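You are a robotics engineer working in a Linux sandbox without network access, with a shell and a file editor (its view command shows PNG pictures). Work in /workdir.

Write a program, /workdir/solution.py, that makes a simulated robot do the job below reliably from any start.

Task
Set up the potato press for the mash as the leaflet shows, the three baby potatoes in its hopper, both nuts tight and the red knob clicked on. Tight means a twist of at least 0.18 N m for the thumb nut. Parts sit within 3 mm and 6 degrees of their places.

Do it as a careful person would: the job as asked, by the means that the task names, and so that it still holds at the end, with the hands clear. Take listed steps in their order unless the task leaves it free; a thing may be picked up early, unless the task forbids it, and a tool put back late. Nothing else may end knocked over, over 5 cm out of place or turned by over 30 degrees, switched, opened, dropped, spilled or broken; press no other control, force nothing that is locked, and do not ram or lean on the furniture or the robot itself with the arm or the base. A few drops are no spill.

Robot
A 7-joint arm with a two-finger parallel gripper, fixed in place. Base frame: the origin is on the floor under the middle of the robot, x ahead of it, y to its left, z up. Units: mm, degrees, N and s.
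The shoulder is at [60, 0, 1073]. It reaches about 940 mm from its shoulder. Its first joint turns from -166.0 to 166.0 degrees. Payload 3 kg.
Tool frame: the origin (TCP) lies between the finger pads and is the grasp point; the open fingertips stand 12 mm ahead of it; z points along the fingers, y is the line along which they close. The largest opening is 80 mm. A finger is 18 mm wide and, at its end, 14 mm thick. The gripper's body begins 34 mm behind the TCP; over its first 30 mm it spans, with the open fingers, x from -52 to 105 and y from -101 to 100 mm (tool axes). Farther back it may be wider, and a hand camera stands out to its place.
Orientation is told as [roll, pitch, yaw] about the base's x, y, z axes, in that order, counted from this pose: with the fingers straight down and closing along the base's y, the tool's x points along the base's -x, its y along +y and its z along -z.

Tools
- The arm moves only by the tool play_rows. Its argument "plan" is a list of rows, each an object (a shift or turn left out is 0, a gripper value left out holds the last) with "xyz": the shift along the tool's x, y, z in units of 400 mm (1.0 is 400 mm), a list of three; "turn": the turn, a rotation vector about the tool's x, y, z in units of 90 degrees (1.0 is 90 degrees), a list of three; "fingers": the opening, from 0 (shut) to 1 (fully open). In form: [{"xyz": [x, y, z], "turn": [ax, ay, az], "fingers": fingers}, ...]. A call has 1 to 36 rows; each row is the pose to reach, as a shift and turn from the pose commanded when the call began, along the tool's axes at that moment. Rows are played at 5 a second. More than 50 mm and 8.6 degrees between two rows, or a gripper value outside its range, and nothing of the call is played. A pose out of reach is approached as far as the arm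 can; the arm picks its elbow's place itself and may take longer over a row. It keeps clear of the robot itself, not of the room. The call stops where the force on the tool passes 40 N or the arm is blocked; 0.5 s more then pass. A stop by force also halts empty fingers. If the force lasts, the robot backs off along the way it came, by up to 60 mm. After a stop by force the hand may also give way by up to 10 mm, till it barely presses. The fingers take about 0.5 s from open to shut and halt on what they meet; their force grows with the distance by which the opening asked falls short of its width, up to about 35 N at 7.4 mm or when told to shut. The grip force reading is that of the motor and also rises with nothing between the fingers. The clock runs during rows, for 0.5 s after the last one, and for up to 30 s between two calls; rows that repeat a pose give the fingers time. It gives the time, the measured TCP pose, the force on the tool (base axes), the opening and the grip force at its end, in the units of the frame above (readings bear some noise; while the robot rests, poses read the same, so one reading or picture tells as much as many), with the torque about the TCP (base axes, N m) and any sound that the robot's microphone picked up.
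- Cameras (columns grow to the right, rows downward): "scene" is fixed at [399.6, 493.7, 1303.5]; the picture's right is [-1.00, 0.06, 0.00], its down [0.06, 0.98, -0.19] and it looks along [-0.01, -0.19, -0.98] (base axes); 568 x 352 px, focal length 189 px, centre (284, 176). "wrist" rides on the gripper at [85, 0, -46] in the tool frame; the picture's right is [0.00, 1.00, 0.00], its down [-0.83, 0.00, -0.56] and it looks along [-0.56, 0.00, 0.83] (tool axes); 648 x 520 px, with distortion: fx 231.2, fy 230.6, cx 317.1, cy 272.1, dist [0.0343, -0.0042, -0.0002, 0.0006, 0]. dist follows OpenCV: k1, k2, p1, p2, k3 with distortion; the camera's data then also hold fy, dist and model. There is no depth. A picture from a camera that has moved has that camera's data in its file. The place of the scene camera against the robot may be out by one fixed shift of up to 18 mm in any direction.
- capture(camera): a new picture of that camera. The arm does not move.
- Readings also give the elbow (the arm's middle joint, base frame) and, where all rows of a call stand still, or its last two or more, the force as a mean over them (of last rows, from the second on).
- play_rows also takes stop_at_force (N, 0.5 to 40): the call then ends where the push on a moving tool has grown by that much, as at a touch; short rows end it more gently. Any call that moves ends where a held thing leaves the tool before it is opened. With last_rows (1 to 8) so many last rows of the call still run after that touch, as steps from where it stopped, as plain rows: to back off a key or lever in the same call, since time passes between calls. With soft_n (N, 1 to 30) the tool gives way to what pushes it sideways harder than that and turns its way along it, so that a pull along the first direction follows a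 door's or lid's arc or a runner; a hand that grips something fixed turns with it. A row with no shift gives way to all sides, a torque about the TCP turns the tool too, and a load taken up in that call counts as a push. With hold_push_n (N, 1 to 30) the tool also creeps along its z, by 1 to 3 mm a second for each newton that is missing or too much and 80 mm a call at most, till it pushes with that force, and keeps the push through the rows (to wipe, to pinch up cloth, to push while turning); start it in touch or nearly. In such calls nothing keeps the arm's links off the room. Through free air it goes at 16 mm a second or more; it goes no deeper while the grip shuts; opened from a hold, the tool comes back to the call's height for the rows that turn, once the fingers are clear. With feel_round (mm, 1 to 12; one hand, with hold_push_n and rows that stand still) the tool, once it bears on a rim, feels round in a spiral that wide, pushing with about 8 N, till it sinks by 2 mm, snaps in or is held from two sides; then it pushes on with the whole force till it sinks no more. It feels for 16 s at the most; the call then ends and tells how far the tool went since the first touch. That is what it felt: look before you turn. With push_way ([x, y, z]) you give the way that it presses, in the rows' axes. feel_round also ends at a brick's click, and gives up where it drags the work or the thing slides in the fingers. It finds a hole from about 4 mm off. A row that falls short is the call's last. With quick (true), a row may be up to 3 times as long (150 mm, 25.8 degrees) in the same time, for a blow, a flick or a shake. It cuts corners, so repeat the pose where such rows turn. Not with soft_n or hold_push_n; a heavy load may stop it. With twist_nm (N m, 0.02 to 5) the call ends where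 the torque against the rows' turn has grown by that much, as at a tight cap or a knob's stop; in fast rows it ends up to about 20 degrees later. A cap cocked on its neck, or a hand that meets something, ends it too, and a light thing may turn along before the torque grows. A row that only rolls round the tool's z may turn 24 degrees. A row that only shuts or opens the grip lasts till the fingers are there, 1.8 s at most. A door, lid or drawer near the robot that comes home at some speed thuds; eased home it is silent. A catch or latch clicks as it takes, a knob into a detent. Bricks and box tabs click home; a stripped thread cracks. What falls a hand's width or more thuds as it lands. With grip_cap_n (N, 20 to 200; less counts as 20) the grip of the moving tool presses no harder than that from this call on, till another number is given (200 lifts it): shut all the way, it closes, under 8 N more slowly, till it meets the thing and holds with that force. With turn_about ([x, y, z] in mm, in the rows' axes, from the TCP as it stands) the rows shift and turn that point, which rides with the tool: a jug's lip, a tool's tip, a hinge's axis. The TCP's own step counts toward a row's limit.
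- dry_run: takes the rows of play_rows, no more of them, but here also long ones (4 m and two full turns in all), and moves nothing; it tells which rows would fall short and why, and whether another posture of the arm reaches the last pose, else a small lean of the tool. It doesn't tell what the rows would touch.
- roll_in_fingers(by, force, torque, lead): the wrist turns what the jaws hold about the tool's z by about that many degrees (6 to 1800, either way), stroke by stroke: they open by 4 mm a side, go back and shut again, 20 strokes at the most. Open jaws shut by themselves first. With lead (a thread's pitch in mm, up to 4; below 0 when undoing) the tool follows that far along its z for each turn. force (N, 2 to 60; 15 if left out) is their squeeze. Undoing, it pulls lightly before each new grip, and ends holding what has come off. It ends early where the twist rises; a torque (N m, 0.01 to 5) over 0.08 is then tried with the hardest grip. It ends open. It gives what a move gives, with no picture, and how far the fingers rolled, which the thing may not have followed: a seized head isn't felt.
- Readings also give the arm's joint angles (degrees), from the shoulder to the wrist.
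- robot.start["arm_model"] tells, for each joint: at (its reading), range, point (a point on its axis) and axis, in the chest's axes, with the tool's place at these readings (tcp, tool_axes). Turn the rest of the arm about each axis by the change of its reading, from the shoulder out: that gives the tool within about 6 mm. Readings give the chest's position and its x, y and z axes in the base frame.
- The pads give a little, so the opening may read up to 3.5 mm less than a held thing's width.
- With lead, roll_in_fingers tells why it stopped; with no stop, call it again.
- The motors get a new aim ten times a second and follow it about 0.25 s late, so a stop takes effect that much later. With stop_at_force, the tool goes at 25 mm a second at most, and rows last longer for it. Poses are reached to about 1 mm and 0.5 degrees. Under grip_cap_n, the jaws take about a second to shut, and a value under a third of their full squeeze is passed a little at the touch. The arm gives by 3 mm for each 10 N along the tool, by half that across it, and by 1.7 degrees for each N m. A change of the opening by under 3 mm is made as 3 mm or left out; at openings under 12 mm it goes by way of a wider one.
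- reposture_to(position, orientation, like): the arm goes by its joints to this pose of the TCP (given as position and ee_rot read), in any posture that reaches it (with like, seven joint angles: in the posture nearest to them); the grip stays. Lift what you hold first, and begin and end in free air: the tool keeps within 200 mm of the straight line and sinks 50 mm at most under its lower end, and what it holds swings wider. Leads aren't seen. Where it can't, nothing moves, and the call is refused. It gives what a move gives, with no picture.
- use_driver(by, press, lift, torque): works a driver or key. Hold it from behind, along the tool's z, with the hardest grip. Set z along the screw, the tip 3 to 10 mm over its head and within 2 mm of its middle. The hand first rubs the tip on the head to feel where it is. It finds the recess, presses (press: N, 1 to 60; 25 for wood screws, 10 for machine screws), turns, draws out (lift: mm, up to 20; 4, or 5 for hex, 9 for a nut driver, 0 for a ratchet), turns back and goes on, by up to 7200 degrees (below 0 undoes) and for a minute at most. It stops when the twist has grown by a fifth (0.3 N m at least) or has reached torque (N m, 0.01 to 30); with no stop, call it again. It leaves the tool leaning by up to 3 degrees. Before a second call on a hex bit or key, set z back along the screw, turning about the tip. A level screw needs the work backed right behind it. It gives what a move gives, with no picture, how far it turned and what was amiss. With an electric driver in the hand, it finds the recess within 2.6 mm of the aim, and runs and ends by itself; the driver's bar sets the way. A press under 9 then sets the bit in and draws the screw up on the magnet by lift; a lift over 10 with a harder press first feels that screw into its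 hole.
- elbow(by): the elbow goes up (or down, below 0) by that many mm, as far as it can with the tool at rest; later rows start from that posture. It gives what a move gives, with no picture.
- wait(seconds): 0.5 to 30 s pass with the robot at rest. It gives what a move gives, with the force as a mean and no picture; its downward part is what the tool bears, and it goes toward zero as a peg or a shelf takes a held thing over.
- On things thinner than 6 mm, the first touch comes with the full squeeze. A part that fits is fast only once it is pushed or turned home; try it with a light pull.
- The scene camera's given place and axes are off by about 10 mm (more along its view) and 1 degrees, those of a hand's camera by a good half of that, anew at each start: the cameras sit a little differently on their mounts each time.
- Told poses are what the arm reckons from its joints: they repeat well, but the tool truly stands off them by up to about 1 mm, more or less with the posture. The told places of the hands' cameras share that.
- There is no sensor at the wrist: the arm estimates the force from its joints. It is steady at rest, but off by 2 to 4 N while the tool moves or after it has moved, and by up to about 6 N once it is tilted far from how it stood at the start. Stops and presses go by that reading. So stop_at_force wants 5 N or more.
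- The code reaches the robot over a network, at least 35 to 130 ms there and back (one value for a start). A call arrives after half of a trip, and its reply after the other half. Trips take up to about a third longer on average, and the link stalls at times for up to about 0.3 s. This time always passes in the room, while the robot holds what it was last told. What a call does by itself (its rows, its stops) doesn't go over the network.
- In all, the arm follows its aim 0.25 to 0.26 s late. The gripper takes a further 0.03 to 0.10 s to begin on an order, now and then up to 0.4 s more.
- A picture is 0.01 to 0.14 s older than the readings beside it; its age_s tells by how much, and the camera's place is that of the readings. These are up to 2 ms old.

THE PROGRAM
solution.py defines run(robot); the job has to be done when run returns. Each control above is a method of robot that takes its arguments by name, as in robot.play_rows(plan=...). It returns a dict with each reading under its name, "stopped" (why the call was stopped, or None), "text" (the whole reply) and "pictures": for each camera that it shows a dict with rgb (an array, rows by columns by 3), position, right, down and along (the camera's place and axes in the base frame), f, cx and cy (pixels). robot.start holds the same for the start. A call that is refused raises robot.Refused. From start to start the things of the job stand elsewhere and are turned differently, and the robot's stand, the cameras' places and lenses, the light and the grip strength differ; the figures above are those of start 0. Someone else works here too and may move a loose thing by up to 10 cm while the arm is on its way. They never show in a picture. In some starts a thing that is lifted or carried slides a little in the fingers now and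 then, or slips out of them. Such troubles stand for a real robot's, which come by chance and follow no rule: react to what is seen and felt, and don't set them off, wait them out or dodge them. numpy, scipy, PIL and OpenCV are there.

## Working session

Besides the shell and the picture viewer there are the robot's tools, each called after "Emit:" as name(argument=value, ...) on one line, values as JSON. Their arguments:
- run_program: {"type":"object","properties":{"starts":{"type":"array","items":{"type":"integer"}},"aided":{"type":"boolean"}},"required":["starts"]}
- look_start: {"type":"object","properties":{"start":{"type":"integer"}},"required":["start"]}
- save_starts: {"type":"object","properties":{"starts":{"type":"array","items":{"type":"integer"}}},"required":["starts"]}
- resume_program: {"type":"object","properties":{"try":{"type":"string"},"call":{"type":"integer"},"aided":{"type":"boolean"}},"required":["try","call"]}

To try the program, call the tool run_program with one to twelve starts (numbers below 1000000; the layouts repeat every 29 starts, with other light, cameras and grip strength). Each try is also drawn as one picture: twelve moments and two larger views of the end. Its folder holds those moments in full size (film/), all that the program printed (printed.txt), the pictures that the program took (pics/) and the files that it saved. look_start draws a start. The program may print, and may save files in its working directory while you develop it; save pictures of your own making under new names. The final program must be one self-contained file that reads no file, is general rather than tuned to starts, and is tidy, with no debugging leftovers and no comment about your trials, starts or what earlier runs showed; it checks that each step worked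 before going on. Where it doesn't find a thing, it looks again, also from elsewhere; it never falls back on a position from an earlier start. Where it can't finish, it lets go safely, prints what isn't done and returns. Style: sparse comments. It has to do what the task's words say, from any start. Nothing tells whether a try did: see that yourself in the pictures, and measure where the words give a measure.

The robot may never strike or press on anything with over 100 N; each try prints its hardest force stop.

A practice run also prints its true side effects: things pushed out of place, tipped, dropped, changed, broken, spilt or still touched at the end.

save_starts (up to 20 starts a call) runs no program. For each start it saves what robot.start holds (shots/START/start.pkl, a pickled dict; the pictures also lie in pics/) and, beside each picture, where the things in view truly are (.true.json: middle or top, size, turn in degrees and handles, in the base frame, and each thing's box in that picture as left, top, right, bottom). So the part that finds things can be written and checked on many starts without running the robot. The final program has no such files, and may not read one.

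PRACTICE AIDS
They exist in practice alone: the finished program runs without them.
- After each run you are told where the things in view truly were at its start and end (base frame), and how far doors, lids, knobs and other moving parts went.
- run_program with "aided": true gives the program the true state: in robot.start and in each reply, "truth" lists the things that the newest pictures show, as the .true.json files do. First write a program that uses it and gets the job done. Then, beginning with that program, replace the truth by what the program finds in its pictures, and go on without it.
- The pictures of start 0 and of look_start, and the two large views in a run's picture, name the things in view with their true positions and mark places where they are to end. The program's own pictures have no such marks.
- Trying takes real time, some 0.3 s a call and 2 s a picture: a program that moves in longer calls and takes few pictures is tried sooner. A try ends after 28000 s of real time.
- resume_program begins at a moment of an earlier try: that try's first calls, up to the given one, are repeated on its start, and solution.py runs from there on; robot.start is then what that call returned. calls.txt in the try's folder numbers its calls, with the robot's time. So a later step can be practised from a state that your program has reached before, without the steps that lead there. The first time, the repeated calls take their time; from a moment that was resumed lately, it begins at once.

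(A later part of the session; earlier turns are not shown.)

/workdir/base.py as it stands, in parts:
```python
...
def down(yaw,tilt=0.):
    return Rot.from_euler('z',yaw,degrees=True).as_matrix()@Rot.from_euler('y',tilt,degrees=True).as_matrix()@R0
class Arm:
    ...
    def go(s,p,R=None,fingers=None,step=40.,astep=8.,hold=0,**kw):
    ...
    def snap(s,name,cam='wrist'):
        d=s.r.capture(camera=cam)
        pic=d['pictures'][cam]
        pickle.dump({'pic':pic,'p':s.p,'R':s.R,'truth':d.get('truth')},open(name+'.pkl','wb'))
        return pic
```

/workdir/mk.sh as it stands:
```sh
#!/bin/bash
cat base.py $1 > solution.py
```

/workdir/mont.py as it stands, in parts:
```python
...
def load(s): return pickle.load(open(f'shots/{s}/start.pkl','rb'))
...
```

Emit:
run_program(starts=[0], aided=true)

```text
start 0: the program ran to its end; ended at 10 s after 12 calls; force stops 0; side effects: none; picture: runs/004_start0/film.png
truly, at the start (base frame, mm): catch bowl middle [366.0, 713.0, 815.0], turned -45.0 degrees; black spacer middle [593.0, 253.0, 820.0], turned -45.0 degrees; black spacer middle [574.0, 219.0, 820.0], turned -150.0 degrees; hopper cradle middle [769.0, 324.0, 797.0], turned -45.0 degrees; steel hopper middle [476.0, 610.0, 829.0], turned -45.0 degrees; ricing disc middle [217.0, 674.0, 804.0], turned 2.0 degrees; boiled baby potato middle [307.0, 527.0, 806.0], turned -47.0 degrees; boiled baby potato middle [392.0, 534.0, 806.0], turned 23.0 degrees; boiled baby potato middle [388.0, 471.0, 806.0], turned 92.0 degrees; plunger middle [833.0, 175.0, 838.0], turned -45.0 degrees; cross bar middle [687.0, 255.0, 798.0], turned -45.0 degrees; guide bush middle [706.0, 439.0, 801.0], turned -69.0 degrees; thumb nut middle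 [718.0, 127.0, 799.0], turned -45.0 degrees; thumb nut middle [817.0, 45.0, 787.0], turned -96.0 degrees; palm knob middle [902.0, 244.0, 805.0], turned -45.0 degrees; press stand middle [564.0, 423.0, 881.0], turned -45.0 degrees
truly, at the end (base frame, mm): catch bowl middle [366.0, 713.0, 815.0], turned -45.0 degrees; black spacer middle [593.0, 253.0, 820.0], turned -45.0 degrees; black spacer middle [574.0, 219.0, 820.0], turned -150.0 degrees; hopper cradle middle [769.0, 324.0, 797.0], turned -45.0 degrees; steel hopper middle [476.0, 610.0, 829.0], turned -45.0 degrees; ricing disc middle [217.0, 674.0, 804.0], turned 2.0 degrees; boiled baby potato middle [392.0, 534.0, 806.0], turned 23.0 degrees; boiled baby potato middle [388.0, 471.0, 806.0], turned 92.0 degrees; plunger middle [833.0, 175.0, 838.0], turned -45.0 degrees; cross bar middle [687.0, 255.0, 798.0], turned -45.0 degrees; guide bush middle [706.0, 439.0, 801.0], turned -69.0 degrees; thumb nut middle [718.0, 127.0, 799.0], turned -45.0 degrees; thumb nut middle [817.0, 45.0, 787.0], turned -96.0 degrees; palm knob middle [902.0, 244.0, 805.0], turned -45.0 degrees; press stand middle [564.0, 423.0, 881.0], turned -45.0 degrees; long pastry board middle [564.0, 423.0, 786.0], turned -45.0 degrees
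1]
joints allow a turn about the tool's z of: [100.0, -230.0]
chest position: [0.0, 0.1, 1073.0]
chest axes: [[1.0, 0.0, 0.0], [0.0, 1.0, 0.0001], [0.0, -0.0001, 1.0]]
dict_keys(['stopped', 'text', 'time_s', 'position', 'ee_rot', 'wrist_force', 'moment', 'opening', 'grip_force', 'joint angles', 'elbow', "joints allow a turn about the tool's z of", 'chest position', 'chest axes', 'truth', 'pictures']) dict_keys([])
time_s: 3.4
position: [366.5, 677.6, 1060.8]
ee_rot: [-0.1, -24.5, 44.8]
wrist_force: [0.5, 1.6, 0.4]
moment: [-0.08, 0.03, 0.0]
opening: 80.0
grip_force: 0.1
joint angles: [57.9, 24.9, 10.6, 93.3, -20.6, 41.0, 34.9]
elbow: [156.9, 183.0, 1325.1]
joints allow a turn about the tool's z of: [90.0, -260.0]
chest position: [0.0, 0.1, 1073.0]
chest axes: [[1.0, 0.0, 0.0], [0.0, 1.0, 0.0001], [0.0, -0.0001, 1.0]]
time_s: 4.9
position: [451.0, 592.1, 1058.7]
ee_rot: [0.3, -25.6, 44.9]
wrist_force: [-0.3, 2.6, -1.5]
moment: [-0.15, -0.13, 0.16]
opening: 80.0
grip_force: 0.2
joint angles: [47.1, 18.2, 10.8, 104.8, -14.8, 33.0, 22.3]
elbow: [168.0, 139.1, 1348.1]
joints allow a turn about the tool's z of: [140.0, -250.0]
chest position: [0.0, 0.2, 1073.0]
chest axes: [[1.0, -0.0001, 0.0], [0.0001, 1.0, 0.0], [0.0, 0.0, 1.0]]
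time_s: 6.1
position: [535.4, 508.5, 1060.3]
ee_rot: [0.4, -24.9, 45.2]
wrist_force: [-1.2, 2.3, -0.9]
moment: [-0.05, -0.03, 0.0]
opening: 80.0
grip_force: 0.1
joint angles: [36.3, 15.8, 11.3, 108.1, -6.2, 31.7, 5.8]
elbow: [183.0, 110.0, 1355.0]
joints allow a turn about the tool's z of: [120.0, -240.0]
chest position: [-0.1, 0.3, 1073.0]
chest axes: [[1.0, 0.0, 0.0001], [0.0, 1.0, -0.0001], [-0.0001, 0.0001, 1.0]]
time_s: 8.1
position: [340.1, 649.3, 979.1]
ee_rot: [-0.8, -24.9, 44.8]
wrist_force: [1.5, 2.2, -1.5]
moment: [-0.05, 0.04, 0.28]
opening: 80.0
grip_force: 0.1
joint angles: [62.5, 24.3, 5.2, 106.3, -25.4, 28.7, 42.3]
elbow: [148.0, 185.0, 1326.9]
joints allow a turn about the tool's z of: [130.0, -270.0]
chest position: [0.1, 0.1, 1073.0]
chest axes: [[1.0, 0.0001, -0.0001], [-0.0001, 1.0, 0.0001], [0.0001, -0.0001, 1.0]]
time_s: 10.2
position: [422.3, 564.9, 978.8]
ee_rot: [0.4, -25.0, 45.0]
wrist_force: [0.2, 1.3, -0.2]
moment: [-0.08, -0.13, 0.13]
opening: 80.0
grip_force: 0.0
joint angles: [49.9, 18.6, 7.3, 116.7, -18.6, 21.2, 27.1]
elbow: [167.2, 143.0, 1347.0]
joints allow a turn about the tool's z of: [140.0, -260.0]
chest position: [0.0, 0.2, 1073.0]
chest axes: [[1.0, 0.0, 0.0], [0.0, 1.0, 0.0], [0.0, 0.0, 1.0]]
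```

```bash
cd /workdir; ls -R runs/004_start0; cat runs/004_start0/calls.txt; head -c 1500 runs/004_start0/printed.txt
```

```text
runs/004_start0:
calls.txt
film
film.png
l0.pkl
l1.pkl
l2.pkl
l3.pkl
l4.pkl
l5.pkl
pics
printed.txt
solution.py

runs/004_start0/film:
00_0s.png
01_0s.png
02_0s.png
03_6s.png
04_6s.png
05_6s.png
06_6s.png
07_6s.png
08_6s.png
09_10s.png
10_10s.png
11_10s.png

runs/004_start0/pics:
000_scene.json
000_scene.png
000_wrist.json
000_wrist.png
002_wrist.json
002_wrist.png
004_wrist.json
004_wrist.png
006_wrist.json
006_wrist.png
009_wrist.json
009_wrist.png
011_wrist.json
011_wrist.png
013_wrist.json
013_wrist.png
1 2.0 s play_rows
2 2.0 s capture
3 3.4 s play_rows
4 3.4 s capture
5 4.9 s play_rows
6 4.9 s capture
7 6.1 s play_rows
8 6.1 s capture
9 8.1 s play_rows
10 8.2 s capture
11 10.2 s play_rows
12 10.2 s capture
dict_keys(['stopped', 'text', 'time_s', 'position', 'ee_rot', 'wrist_force', 'moment', 'opening', 'grip_force', 'joint angles', 'elbow', 'chest position', 'chest axes', 'truth', 'pictures', 'arm_model'])
[{'name': 'catch bowl', 'centre': [366.0, 713.0, 815.0], 'size': [118.0, 115.0, 47.0], 'yaw': -45.0, 'tilt': 0, 'foot_top_z': [792.0, 839.0]}, {'name': 'black spacer', 'centre': [593.0, 253.0, 820.0], 'size': [21.0, 21.0, 56.0], 'yaw': -45.0, 'tilt': 0, 'foot_top_z': [792.0, 848.0]}, {'name': 'black spacer', 'centre': [574.0, 219.0, 820.0], 'size': [21.0, 21.0, 56.0], 'yaw': -150.0, 'tilt': 0, 'foot_top_z': [792.0, 848.0]}, {'name': 'hopper cradle', 'centre': [769.0, 324.0, 797.0], 'size': [179.0, 108.0, 10.0], 'yaw': -45.0, 'tilt': 0, 'foot_top_z': [792.0, 802.0]}, {'name': 'steel hopper', 'centre': [476.0, 610.0, 829.0], 'size': [93.0, 93.0, 74.0], 'yaw': -45.0, 'tilt': 0, 'foot_top_z': [792.0, 866.0]}, {'name': 'ricing disc', 'centre':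 [217.0, 674.0, 804.0], 'size': [84.0, 84.0, 25.0], 'yaw': 2.0, 'tilt': 17, 'foot_top_z': [774.0, 833.0]}, {'name': 'boiled baby potato', 'centre': [307.0, 527.0, 806.0], 'size': [37.0, 32.0, 32.0], 'yaw': -47.0, 'tilt': 35, 'foot_top_z': [779.0, 832.0]}, {'name': 'boiled baby potato', 'centre': [392.0, 534.0, 806.0], 'size': [37.0, 32.0, 32.0], 'yaw': 23.0, 'tilt': 35, 'foot_top_z': [779.0, 832.0]}, {'name': 'boiled baby potato', 'centre': [388.0, 471.0, 806.0], 'size': [37.0, 32.0, 32.0], 'yaw': 92.0, 'tilt': 35, 'foot_top_z': [779.0, 832.0
```

View /workdir/runs/004_start0/film.png

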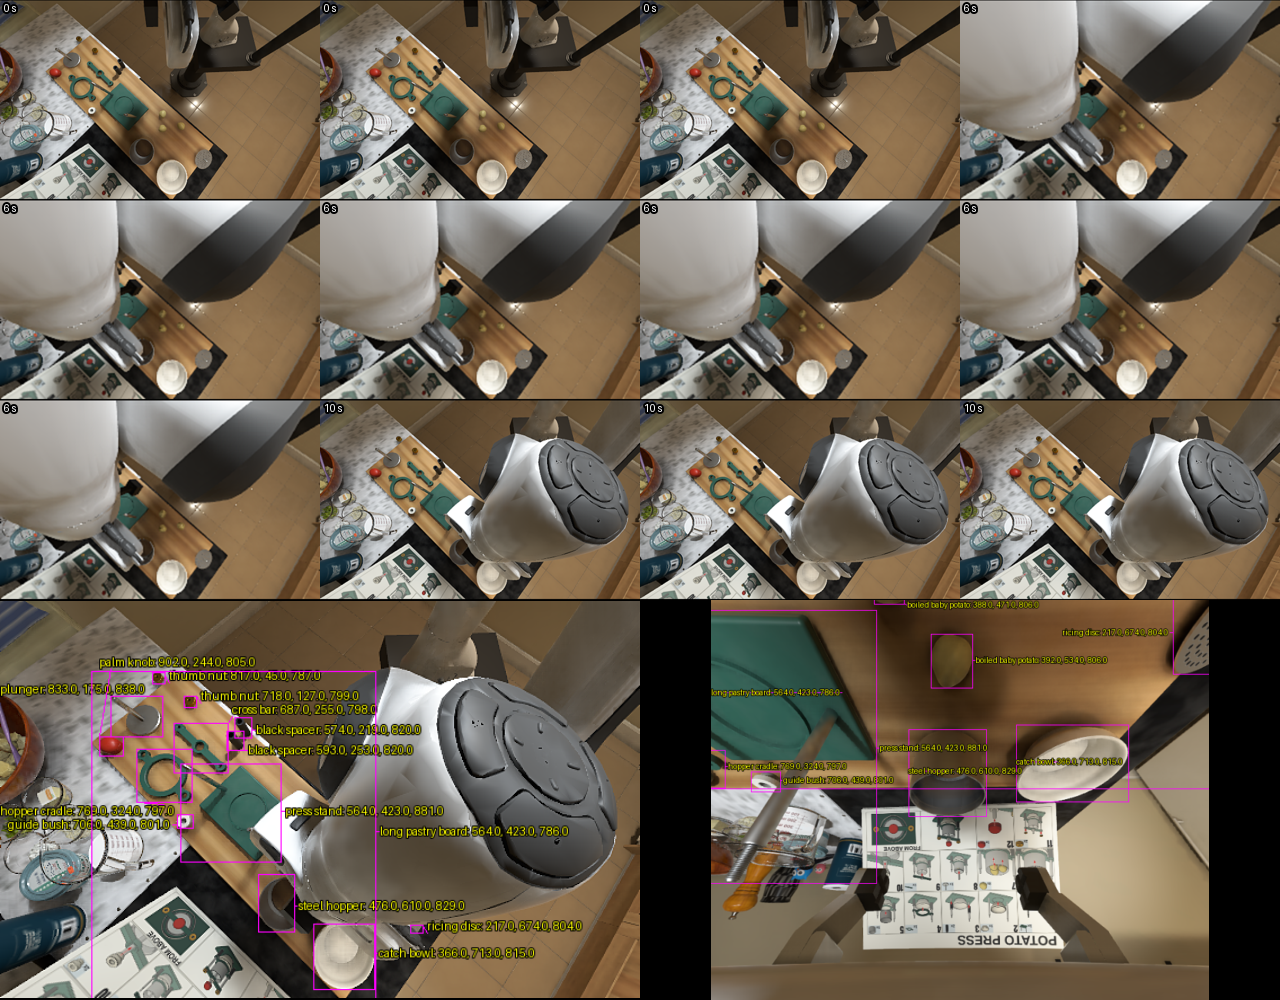

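```bash
cd /workdir; python3 - <<'E'
import pickle,cv2,numpy as np
ims=[pickle.load(open(f'runs/004_start0/l{i}.pkl','rb'))['pic']['rgb'][::-1,::-1,::-1] for i in range(6)]
cv2.imwrite('v/a.png',np.vstack([np.hstack(ims[:3]),np.hstack(ims[3:])]))
E
```

```text
(no output)
```

View /workdir/v/a.png

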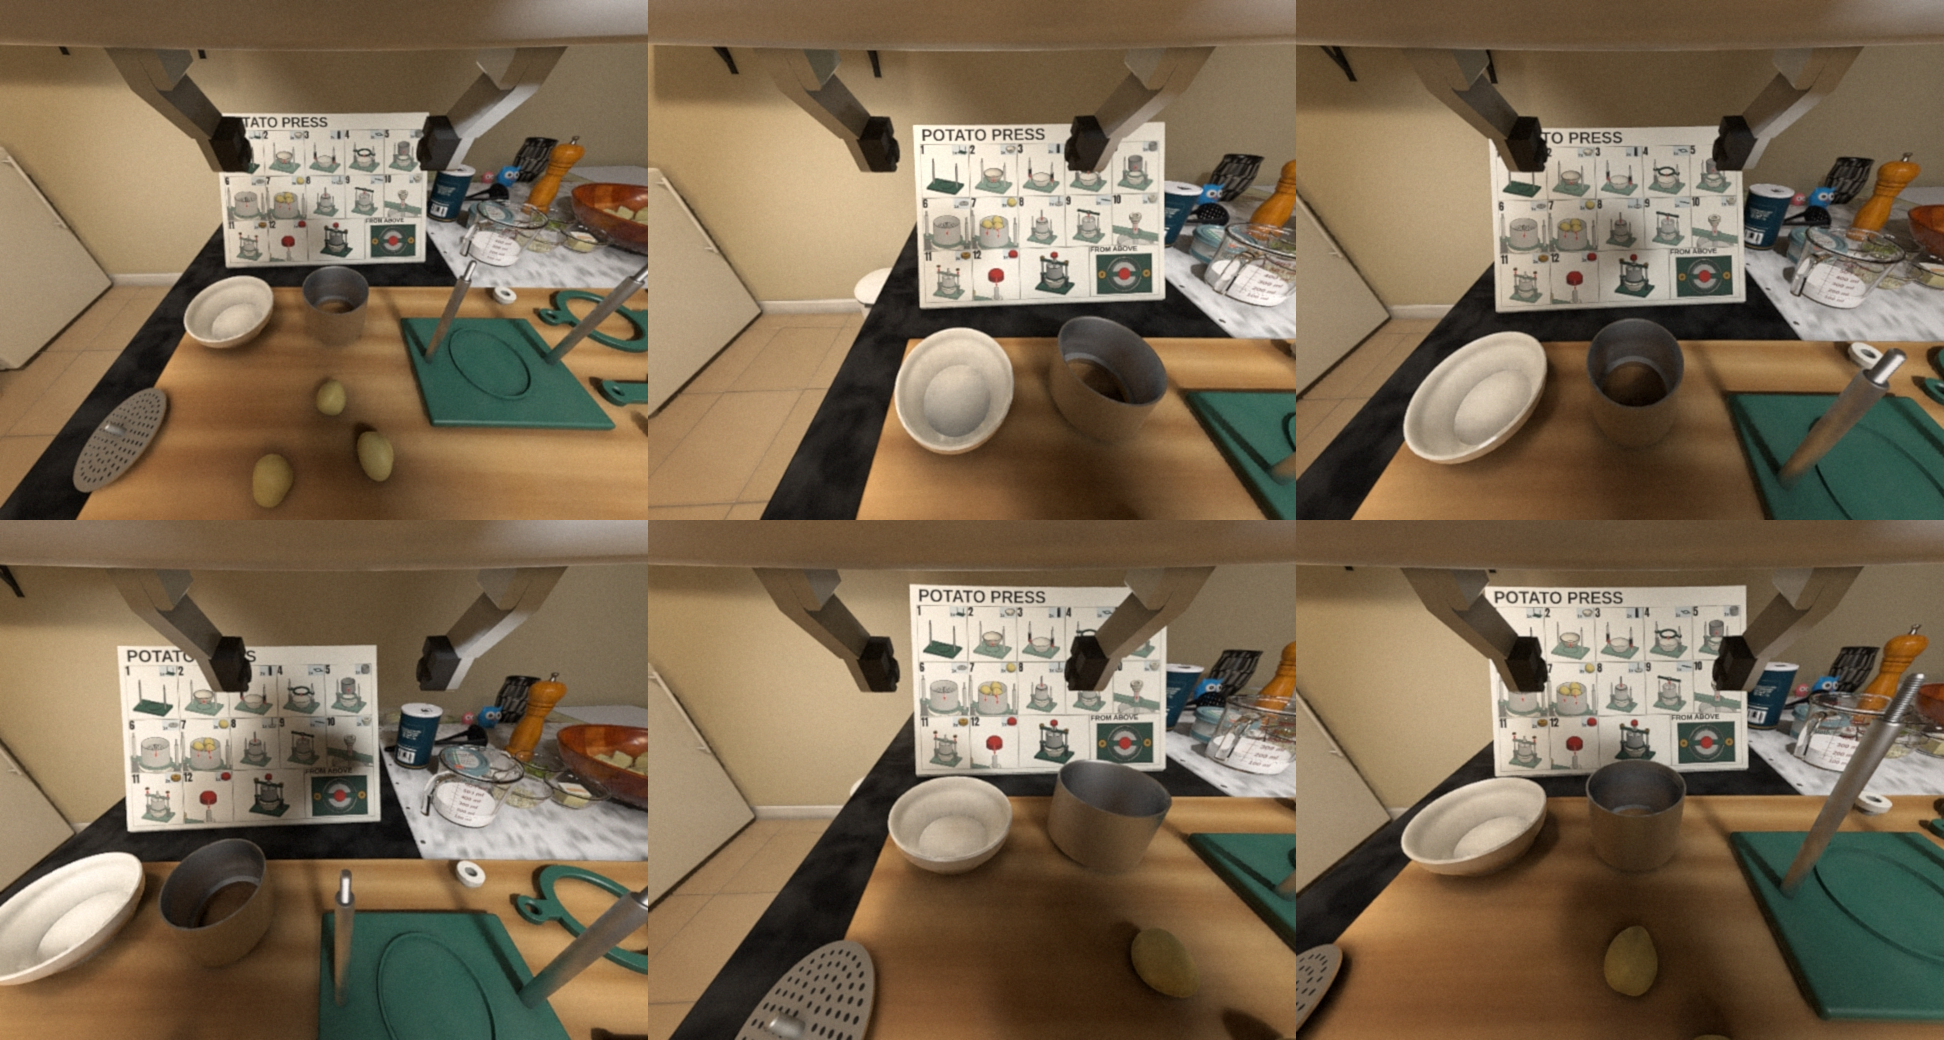

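```bash
cd /workdir; cat > cam.py <<'E'
import numpy as np, cv2, pickle
def K(p): return np.array([[p['f'],0,p['cx']],[0,p.get('fy',p['f']),p['cy']],[0,0,1.]])
def Rc(p):
    M=np.array([p['right'],p['down'],p['along']],float); u,s,v=np.linalg.svd(M); return u@v
def rays(p,px):
    px=np.array(px,float).reshape(-1,1,2)
    n=cv2.undistortPoints(px,K(p),np.array(p.get('dist',np.zeros(5)),float)).reshape(-1,2)
    d=np.c_[n,np.ones(len(n))]@Rc(p); return d/np.linalg.norm(d,axis=1,keepdims=True)
def proj(p,X):
    X=np.array(X,float); sh=X.shape[:-1]
    c=(X.reshape(-1,3)-p['position'])@Rc(p).T
    x=c[:,0]/c[:,2]; y=c[:,1]/c[:,2]; k1,k2,p1,p2,k3=p.get('dist',np.zeros(5)); r=x*x+y*y
    g=1+k1*r+k2*r*r
    u=x*g+2*p1*x*y+p2*(r+2*x*x); v=y*g+p1*(r+2*y*y)+2*p2*x*y
    o=np.c_[u*p['f']+p['cx'],v*p.get('fy',p['f'])+p['cy']]
    o[(c[:,2]<1)|(r>5)]=-1e4
    return o.reshape(*sh,2)
def tri(obs):
    A=np.zeros((3,3));b=np.zeros(3)
    for p,px in obs:
        d=rays(p,px)[0]; M=np.eye(3)-np.outer(d,d); A+=M; b+=M@p['position']
    return np.linalg.solve(A,b)
def L(f): return pickle.load(open(f,'rb'))
E
python3 - <<'E'
from cam import *
a=L('runs/004_start0/l1.pkl')['pic'];b=L('runs/004_start0/l3.pkl')['pic']
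f=lambda x:(647-x[0],519-x[1])
S=np.array([564,423,0.]); u=np.array([.7071,-.7071,0]); v=np.array([.7071,.7071,0])
for p,q in zip([(265,125),(516,122),(271,308),(517,299)],[(118,125),(376,125),(127,312),(380,301)]):
    X=tri([(a,f(p)),(b,f(q))]); print(X,(X-S)@u,(X-S)@v)
E
```

```text
[ 529.55026108  987.69001519 1040.28748069] -423.65172013178847 374.93289935316415
[ 843.02645384  704.95299958 1040.46902157] -2.069360494541307 396.6685715168311
[427.47841436 876.74944671 775.96968328] -417.3806469780899 224.31182056581576
[739.6669762  591.68601738 778.34163405] 4.936235978889021 243.49200175736001
```

```bash
cd /workdir; cat > e1.py <<'E'
def run(robot):
    a=Arm(robot)
    S=np.array([564,423,0.]); u=np.array([.7071,-.7071,0]); v=np.array([.7071,.7071,0]); z=np.array([0,0,1.])
    def P(a_,b_,c_): return S+a_*u+b_*v+c_*z
    def look(T,dist,yaw,tilt):
        R=down(yaw,tilt); cam=T-dist*(R@np.array([-.5619,0,.8273]))
        return cam-R@np.array([85,0,-46.]),R
    d=a.go(P(-200,40,1060),down(45,-25))
    i=0
    for t,us in ((0.72,(-350,-210,-70)),(0.42,(-70,-210,-350)),(0.22,(-350,-210,-80))):
        for uu in us:
            p,R=look(P(uu,235+150*t,780+260*t),125 if t>0.3 else 135,45,-22 if t>0.3 else -10)
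            d=a.go(p,R,stop_at_force=10); print(p,d['position'],d['stopped'])
            a.snap('l%d'%i); i+=1
    d=a.go(P(-200,40,1060),down(45,0))
E
./mk.sh e1.py
```

```text
(no output)
```

Emit:
run_program(starts=[0])

```text
start 0: the program ran to its end; ended at 19 s after 20 calls; force stops 0; side effects: none; picture: runs/005_start0/film.png
truly, at the start (base frame, mm): catch bowl middle [366.0, 713.0, 815.0], turned -45.0 degrees; black spacer middle [593.0, 253.0, 820.0], turned -45.0 degrees; black spacer middle [574.0, 219.0, 820.0], turned -150.0 degrees; hopper cradle middle [769.0, 324.0, 797.0], turned -45.0 degrees; steel hopper middle [476.0, 610.0, 829.0], turned -45.0 degrees; ricing disc middle [217.0, 674.0, 804.0], turned 2.0 degrees; boiled baby potato middle [307.0, 527.0, 806.0], turned -47.0 degrees; boiled baby potato middle [392.0, 534.0, 806.0], turned 23.0 degrees; boiled baby potato middle [388.0, 471.0, 806.0], turned 92.0 degrees; plunger middle [833.0, 175.0, 838.0], turned -45.0 degrees; cross bar middle [687.0, 255.0, 798.0], turned -45.0 degrees; guide bush middle [706.0, 439.0, 801.0], turned -69.0 degrees; thumb nut middle [718.0, 127.0, 799.0], turned -45.0 degrees; thumb nut middle [817.0, 45.0, 787.0], turned -96.0 degrees; palm knob middle [902.0, 244.0, 805.0], turned -45.0 degrees; press stand middle [564.0, 423.0, 881.0], turned -45.0 degrees
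truly, at the end (base frame, mm): catch bowl middle [366.0, 713.0, 815.0], turned -45.0 degrees; black spacer middle [593.0, 253.0, 820.0], turned -45.0 degrees; hopper cradle middle [769.0, 324.0, 797.0], turned -45.0 degrees; steel hopper middle [476.0, 610.0, 829.0], turned -45.0 degrees; ricing disc middle [217.0, 674.0, 804.0], turned 2.0 degrees; boiled baby potato middle [307.0, 527.0, 806.0], turned -47.0 degrees; boiled baby potato middle [392.0, 534.0, 806.0], turned 23.0 degrees; boiled baby potato middle [388.0, 471.0, 806.0], turned 92.0 degrees; cross bar middle [687.0, 255.0, 798.0], turned -45.0 degrees; guide bush middle [706.0, 439.0, 801.0], turned -69.0 degrees; press stand middle [564.0, 423.0, 881.0], turned -45.0 degrees; press leaflet middle [637.0, 796.0, 913.0], turned -43.0 degrees; long pastry board middle [564.0, 423.0, 786.0], turned -45.0 degrees
[ 553.5210436   907.4910436  1025.96207289] [502.2, 748.2, 1043.6] None
[ 652.5150436   808.4970436  1025.96207289] [503.5, 747.8, 1042.6] None
[ 751.5090436   709.5030436  1025.96207289] [505.8, 746.6, 1042.8] None
[719.6895436  677.6835436  947.96207289] [515.6, 741.9, 1037.9] None
[620.6955436  776.6775436  947.96207289] [515.4, 742.0, 1036.9] None
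[521.7015436  875.6715436  947.96207289] [515.4, 741.9, 1035.8] None
[504.31962813 858.28962813 903.47534177] [514.4, 742.4, 1034.9] None
[603.31362813 759.29562813 903.47534177] [515.6, 742.6, 1032.9] None
[695.23662813 667.37262813 903.47534177] [522.5, 737.5, 1026.7] None
```

```bash
cd /workdir; cat runs/005_start0/calls.txt | head -8; cat > e1.py <<'E'
def run(robot):
    a=Arm(robot)
    S=np.array([564,423,0.]); u=np.array([.7071,-.7071,0]); v=np.array([.7071,.7071,0]); z=np.array([0,0,1.])
    def P(a_,b_,c_): return S+a_*u+b_*v+c_*z
    def look(T,dist,yaw,tilt):
        R=down(yaw,tilt); cam=T-dist*(R@np.array([-.5619,0,.8273]))
        return cam-R@np.array([85,0,-46.]),R
    d=a.go(P(-200,40,1060),down(45,-25))
    i=0
    for t,us in ((0.72,(-300,-200,-80)),(0.3,(-80,-200,-300))):
        for uu in us:
            p,R=look(P(uu,235+150*t,780+260*t),210 if t>0.5 else 170,52,-32)
            dp=a.R.T@(p-a.p); rv=Rot.from_matrix(a.R.T@R).as_rotvec(degrees=True)
            print(robot.dry_run(plan=[{'xyz':list(dp/400),'turn':list(rv/90)}]))
            d=a.go(p,R); print(p,d['text'][:600])
            a.snap('l%d'%i); i+=1
    d=a.go(P(-200,40,1060),down(45,0))
E
./mk.sh e1.py
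```

```text
1 2.2 s play_rows
2 9.5 s play_rows
3 9.6 s capture
4 10.3 s play_rows
5 10.4 s capture
6 11.2 s play_rows
7 11.2 s capture
8 12.3 s play_rows
```

Emit:
run_program(starts=[0], aided=true)

```text
start 0: the program ran to its end; ended at 16 s after 20 calls; force stops 0; side effects: none; picture: runs/006_start0/film.png
truly, at the start (base frame, mm): catch bowl middle [366.0, 713.0, 815.0], turned -45.0 degrees; black spacer middle [593.0, 253.0, 820.0], turned -45.0 degrees; black spacer middle [574.0, 219.0, 820.0], turned -150.0 degrees; hopper cradle middle [769.0, 324.0, 797.0], turned -45.0 degrees; steel hopper middle [476.0, 610.0, 829.0], turned -45.0 degrees; ricing disc middle [217.0, 674.0, 804.0], turned 2.0 degrees; boiled baby potato middle [307.0, 527.0, 806.0], turned -47.0 degrees; boiled baby potato middle [392.0, 534.0, 806.0], turned 23.0 degrees; boiled baby potato middle [388.0, 471.0, 806.0], turned 92.0 degrees; plunger middle [833.0, 175.0, 838.0], turned -45.0 degrees; cross bar middle [687.0, 255.0, 798.0], turned -45.0 degrees; guide bush middle [706.0, 439.0, 801.0], turned -69.0 degrees; thumb nut middle [718.0, 127.0, 799.0], turned -45.0 degrees; thumb nut middle [817.0, 45.0, 787.0], turned -96.0 degrees; palm knob middle [902.0, 244.0, 805.0], turned -45.0 degrees; press stand middle [564.0, 423.0, 881.0], turned -45.0 degrees
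truly, at the end (base frame, mm): catch bowl middle [366.0, 713.0, 815.0], turned -45.0 degrees; black spacer middle [593.0, 253.0, 820.0], turned -45.0 degrees; hopper cradle middle [769.0, 324.0, 797.0], turned -45.0 degrees; steel hopper middle [476.0, 610.0, 829.0], turned -45.0 degrees; ricing disc middle [217.0, 674.0, 804.0], turned 2.0 degrees; boiled baby potato middle [307.0, 527.0, 806.0], turned -47.0 degrees; boiled baby potato middle [392.0, 534.0, 806.0], turned 23.0 degrees; boiled baby potato middle [388.0, 471.0, 806.0], turned 92.0 degrees; cross bar middle [687.0, 255.0, 798.0], turned -45.0 degrees; guide bush middle [706.0, 439.0, 801.0], turned -69.0 degrees; press stand middle [564.0, 423.0, 881.0], turned -45.0 degrees; press leaflet middle [637.0, 796.0, 913.0], turned -43.0 degrees; long pastry board middle [564.0, 423.0, 786.0], turned -45.0 degrees
 56.0], 'yaw': -150.0, 'tilt': 0, 'foot_top_z': [792.0, 848.0]}, {'name': 'hopper cradle', 'centre': [769.0, 324.0, 797.0], 'size': [179.0, 108.0, 10.0], 'yaw': -45.0, 'tilt': 0, 'foot_top_z': [792.0, 802.0]}, {'name': 'steel hopper', 'centre': [476.0, 610.0, 829.0], 'size': [93.0, 93.0, 74.0], 'yaw': -45.0, 'tilt': 0, 'foot_top_z': [792.0, 866.0]}, {'name': 'ricing disc', 'centre': [217.0, 674.0, 804.0], 'size': [84.0, 84.0, 25.0], 'yaw': 2.0, 'tilt': 17, 'foot_top_z': [774.0, 833.0]}, {'name': 'boiled baby potato', 'centre': [307.0, 527.0, 806.0], 'size': [37.0, 32.0, 32.0], 'yaw': -47.0, 'tilt': 35, 'foot_top_z': [779.0, 832.0]}, {'name': 'boiled baby potato', 'centre': [392.0, 534.0, 806.0], 'size': [37.0, 32.0, 32.0], 'yaw': 23.0, 'tilt': 35, 'foot_top_z': [779.0, 832.0]}, {'name': 'boiled baby potato', 'centre': [388.0, 471.0, 806.0], 'size': [37.0, 32.0, 32.0], 'yaw': 92.0, 'tilt': 35, 'foot_top_z':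 [779.0, 832.0]}, {'name': 'plunger', 'centre': [833.0, 175.0, 838.0], 'size': [84.0, 84.0, 92.0], 'yaw': -45.0, 'tilt': 0, 'foot_top_z': [792.0, 884.0]}, {'name': 'cross bar', 'centre': [687.0, 255.0, 798.0], 'size': [176.0, 36.0, 12.0], 'yaw': -45.0, 'tilt': 0, 'foot_top_z': [792.0, 804.0]}, {'name': 'guide bush', 'centre': [706.0, 439.0, 801.0], 'size': [30.0, 30.0, 19.0], 'yaw': -69.0, 'tilt': 0, 'foot_top_z': [792.0, 811.0]}, {'name': 'thumb nut', 'centre': [718.0, 127.0, 799.0], 'size': [27.0, 27.0, 14.0], 'yaw': -45.0, 'tilt': 0, 'foot_top_z': [792.0, 806.0]}, {'name': 'thumb nut', 'centre': [817.0, 45.0, 787.0], 'size': [27.0, 27.0, 14.0], 'yaw': -96.0, 'tilt': 0, 'foot_top_z': [780.0, 794.0]}, {'name': 'palm knob', 'centre': [902.0, 244.0, 805.0], 'size': [42.0, 42.0, 26.0], 'yaw': -45.0, 'tilt': 0, 'foot_top_z': [792.0, 818.0]}, {'name': 'press leaflet', 'centre': [637.0, 796.0, 913.0], 'size': [420.0, 193.0, 265.0], 'yaw': -43.0, 'tilt': 0, 'foot_top_z': [780.0, 1045.0]}], 'pictures': {}}
[513.48712161 786.56539855 932.68377945] time_s: 12.8
position: [521.7, 776.1, 933.1]
ee_rot: [0.1, -32.1, 52.1]
wrist_force: [-1.2, 1.8, 0.5]
moment: [-0.04, -0.21, -0.05]
opening: 80.0
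grip_force: 0.1
joint angles: [60.4, 74.6, -1.9, 29.7, -3.4, 43.9, 10.0]
elbow: [223.9, 281.9, 1076.9]
out of reach, approached as far as the arm can: row 3 (row 3: the arm is stretched; short by 12.0 mm and 0.0 degrees)
joints allow a turn about the tool's z of: [110.0, -220.0]
chest position: [0.0, 0.2, 1073.0]
chest axes: [[1.0, 0.0, 0.0], [0.0, 1.0, 0.0], [0.0, 0.0, 1.0]]
```

```bash
cd /workdir; grep -a -o "out of reach.*" runs/006_start0/printed.txt | cut -c1-200; head -c 900 runs/006_start0/printed.txt; python3 - <<'E'
import pickle,cv2,numpy as np
from cam import *
S=np.array([564,423,0.]); u=np.array([.7071,-.7071,0]); v=np.array([.7071,.7071,0]); z=np.array([0,0,1.])
ims=[pickle.load(open(f'runs/006_start0/l{i}.pkl','rb'))['pic']['rgb'][::-1,::-1,::-1] for i in range(6)]
cv2.imwrite('v/a.png',np.vstack([np.hstack(ims[:3]),np.hstack(ims[3:])]))
E
```

```text
out of reach, approached as far as the arm can: row 5 (row 5: the arm is stretched; short by 5.0 mm and 0.0 degrees)
out of reach, approached as far as the arm can: row 1 (row 1: the arm is stretched; short by 20.0 mm and 0.0 degrees)
out of reach, approached as far as the arm can: row 4 (row 4: the arm is stretched; short by 10.0 mm and 0.0 degrees)
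out of reach, approached as far as the arm can: row 3 (row 3: the arm is stretched; short by 12.0 mm and 0.0 degrees)
{'stopped': None, 'text': 'would fall short: row 1 (row 1: the arm is stretched; short by 43.0 mm and 2.0 degrees; no clear posture reaches the last pose from here)', 'would fall short': 'row 1 (row 1: the arm is stretched; short by 43.0 mm and 2.0 degrees; no clear posture reaches the last pose from here)', 'truth': [{'name': 'catch bowl', 'centre': [366.0, 713.0, 815.0], 'size': [118.0, 115.0, 47.0], 'yaw': -45.0, 'tilt': 0, 'foot_top_z': [792.0, 839.0]}, {'name': 'black spacer', 'centre': [593.0, 253.0, 820.0], 'size': [21.0, 21.0, 56.0], 'yaw': -45.0, 'tilt': 0, 'foot_top_z': [792.0, 848.0]}, {'name': 'black spacer', 'centre': [574.0, 219.0, 820.0], 'size': [21.0, 21.0, 56.0], 'yaw': -150.0, 'tilt': 0, 'foot_top_z': [792.0, 848.0]}, {'name': 'hopper cradle', 'centre': [769.0, 324.0, 797.0], 'size': [179.0, 108.0, 10.0], 'yaw': -45.0, 'tilt': 0, 'foot_top_z': [792.0, 802.0]}, {'name':
```

View /workdir/v/a.png

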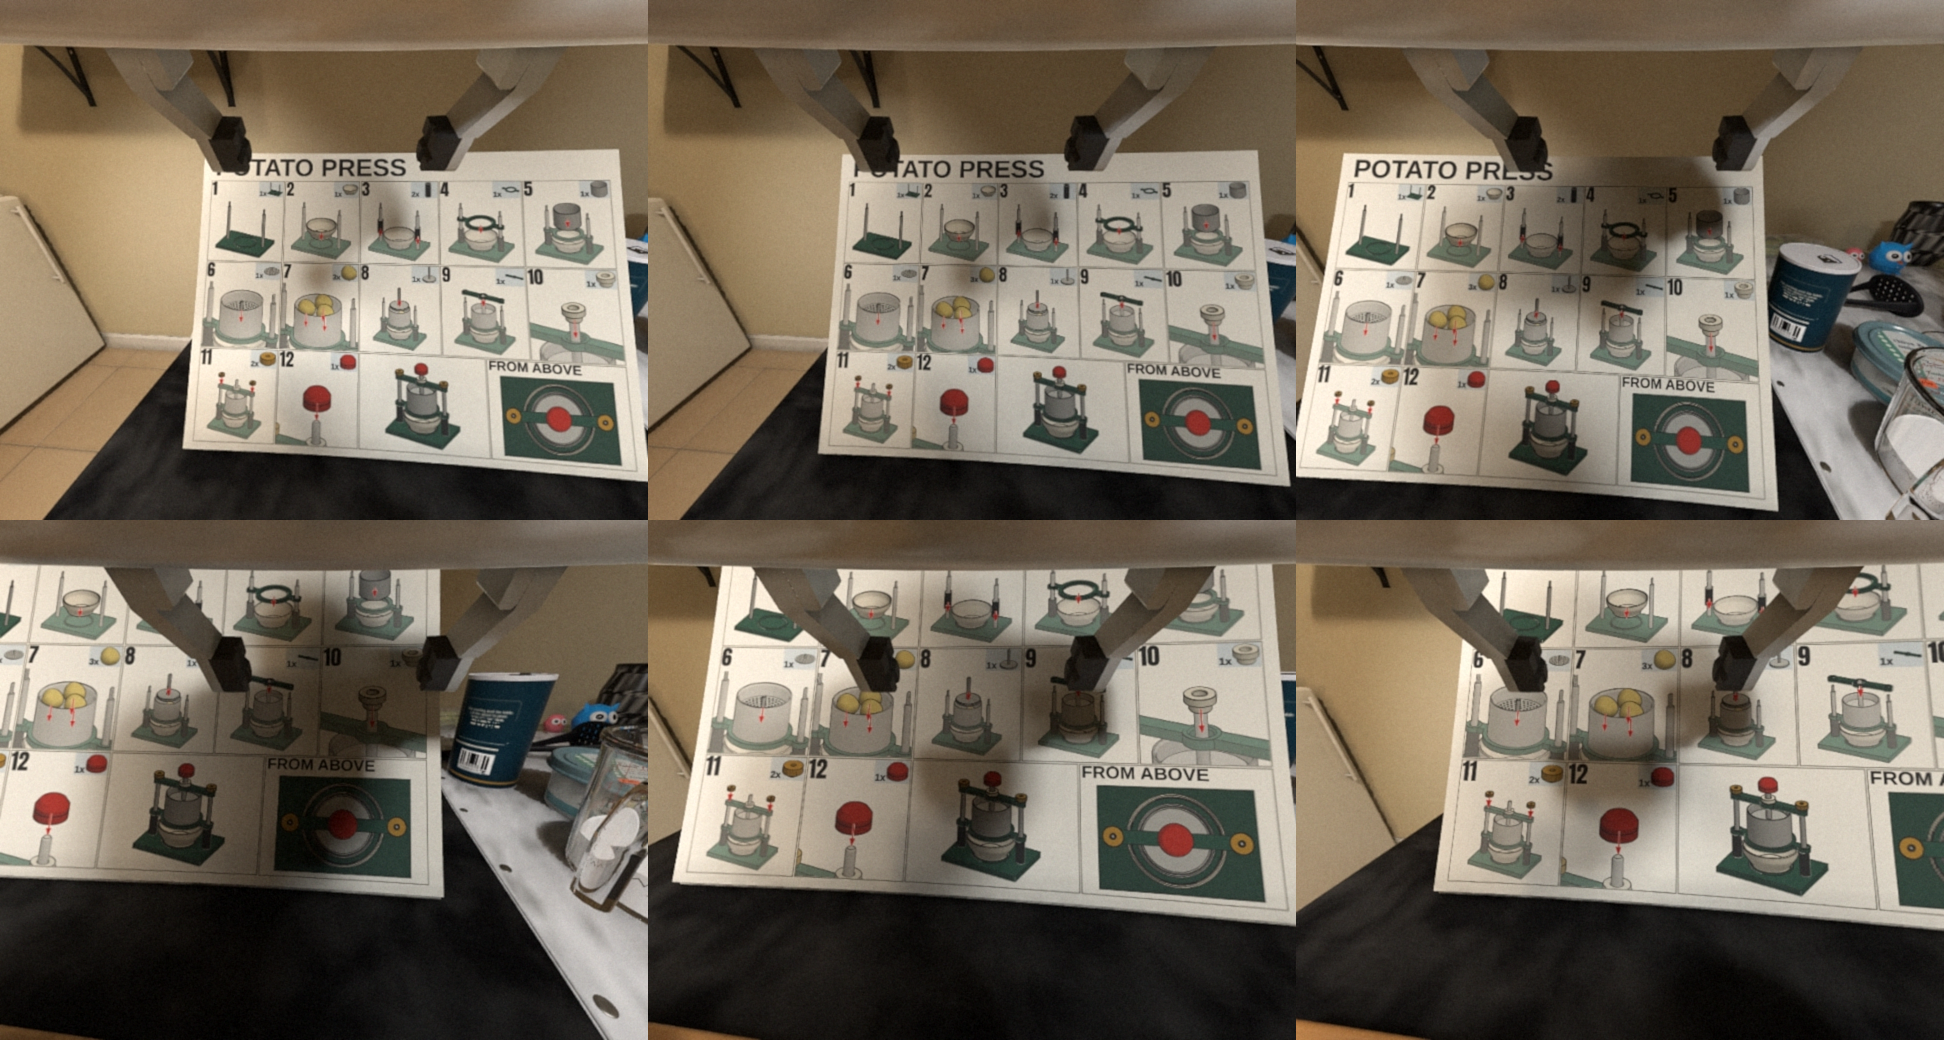

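```bash
cd /workdir; python3 - <<'E'
import pickle,cv2,numpy as np
ims=[pickle.load(open(f'runs/006_start0/l{i}.pkl','rb'))['pic']['rgb'][::-1,::-1,::-1] for i in range(6)]
a=cv2.resize(ims[4][40:390,40:640],None,fx=3,fy=3,interpolation=cv2.INTER_CUBIC)
cv2.imwrite('v/a.png',a)
E
cat > e1.py <<'E'
def run(robot):
    a=Arm(robot)
    S=np.array([564,423,0.]); u=np.array([.7071,-.7071,0]); v=np.array([.7071,.7071,0]); z=np.array([0,0,1.])
    def P(a_,b_,c_): return S+a_*u+b_*v+c_*z
    def look(T,dist,yaw,tilt):
        R=down(yaw,tilt); cam=np.array(T,float)-dist*(R@np.array([-.5619,0,.8273]))
        return cam-R@np.array([85,0,-46.]),R
    def view(name,T,dist,yaw,tilt,hi=1040):
        p,R=look(T,dist,yaw,tilt)
        if hi: 
            a.go([a.p[0],a.p[1],max(hi,a.p[2])]); a.go([p[0],p[1],max(hi,p[2])],R)
        d=a.go(p,R,hold=2); print(name,p.round(),d['position'],d['stopped'],[k for k in d if 'reach' in k])
        a.snap(name)
    view('bowl0',[366,713,815],150,66,10)
    view('bowl1',[366,713,815],150,66,-15,0)
    view('disc0',[217,674,800],120,77,10)
    view('disc1',[217,674,800],120,77,-15,0)
    view('hop0',[476,610,850],130,56,15)
    view('hop1',[476,610,840],150,56,-15,0)
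    view('pot0',[370,520,806],130,60,0)
    view('stand0',[564,423,900],220,45,0)
    view('stand1',[564,423,930],190,45,-25,0)
    view('stand2',[564,423,960],125,45,0)
    view('stand3',[564,423,900],220,45,20)
    view('spac0',[585,236,830],125,20,0)
    view('spac1',[585,236,830],125,20,-15,0)
    view('bar0',[687,255,800],140,25,10)
    view('bar1',[687,255,800],140,25,-10,0)
    view('crad0',[769,324,800],140,25,10)
    view('crad1',[769,324,800],140,25,-10,0)
    view('bush0',[706,439,801],110,15,0)
    view('bush1',[706,439,801],110,15,-15,0)
    view('plun0',[833,175,850],150,10,-5)
    view('plun1',[833,175,850],140,10,-25,0)
    view('nut0',[718,127,800],110,10,5)
    view('nut1',[718,127,800],110,10,-20,0)
    view('knob0',[902,244,805],150,25,-20)
    a.go([a.p[0]-50,a.p[1],1040])
E
./mk.sh e1.py
```

```text
(no output)
```

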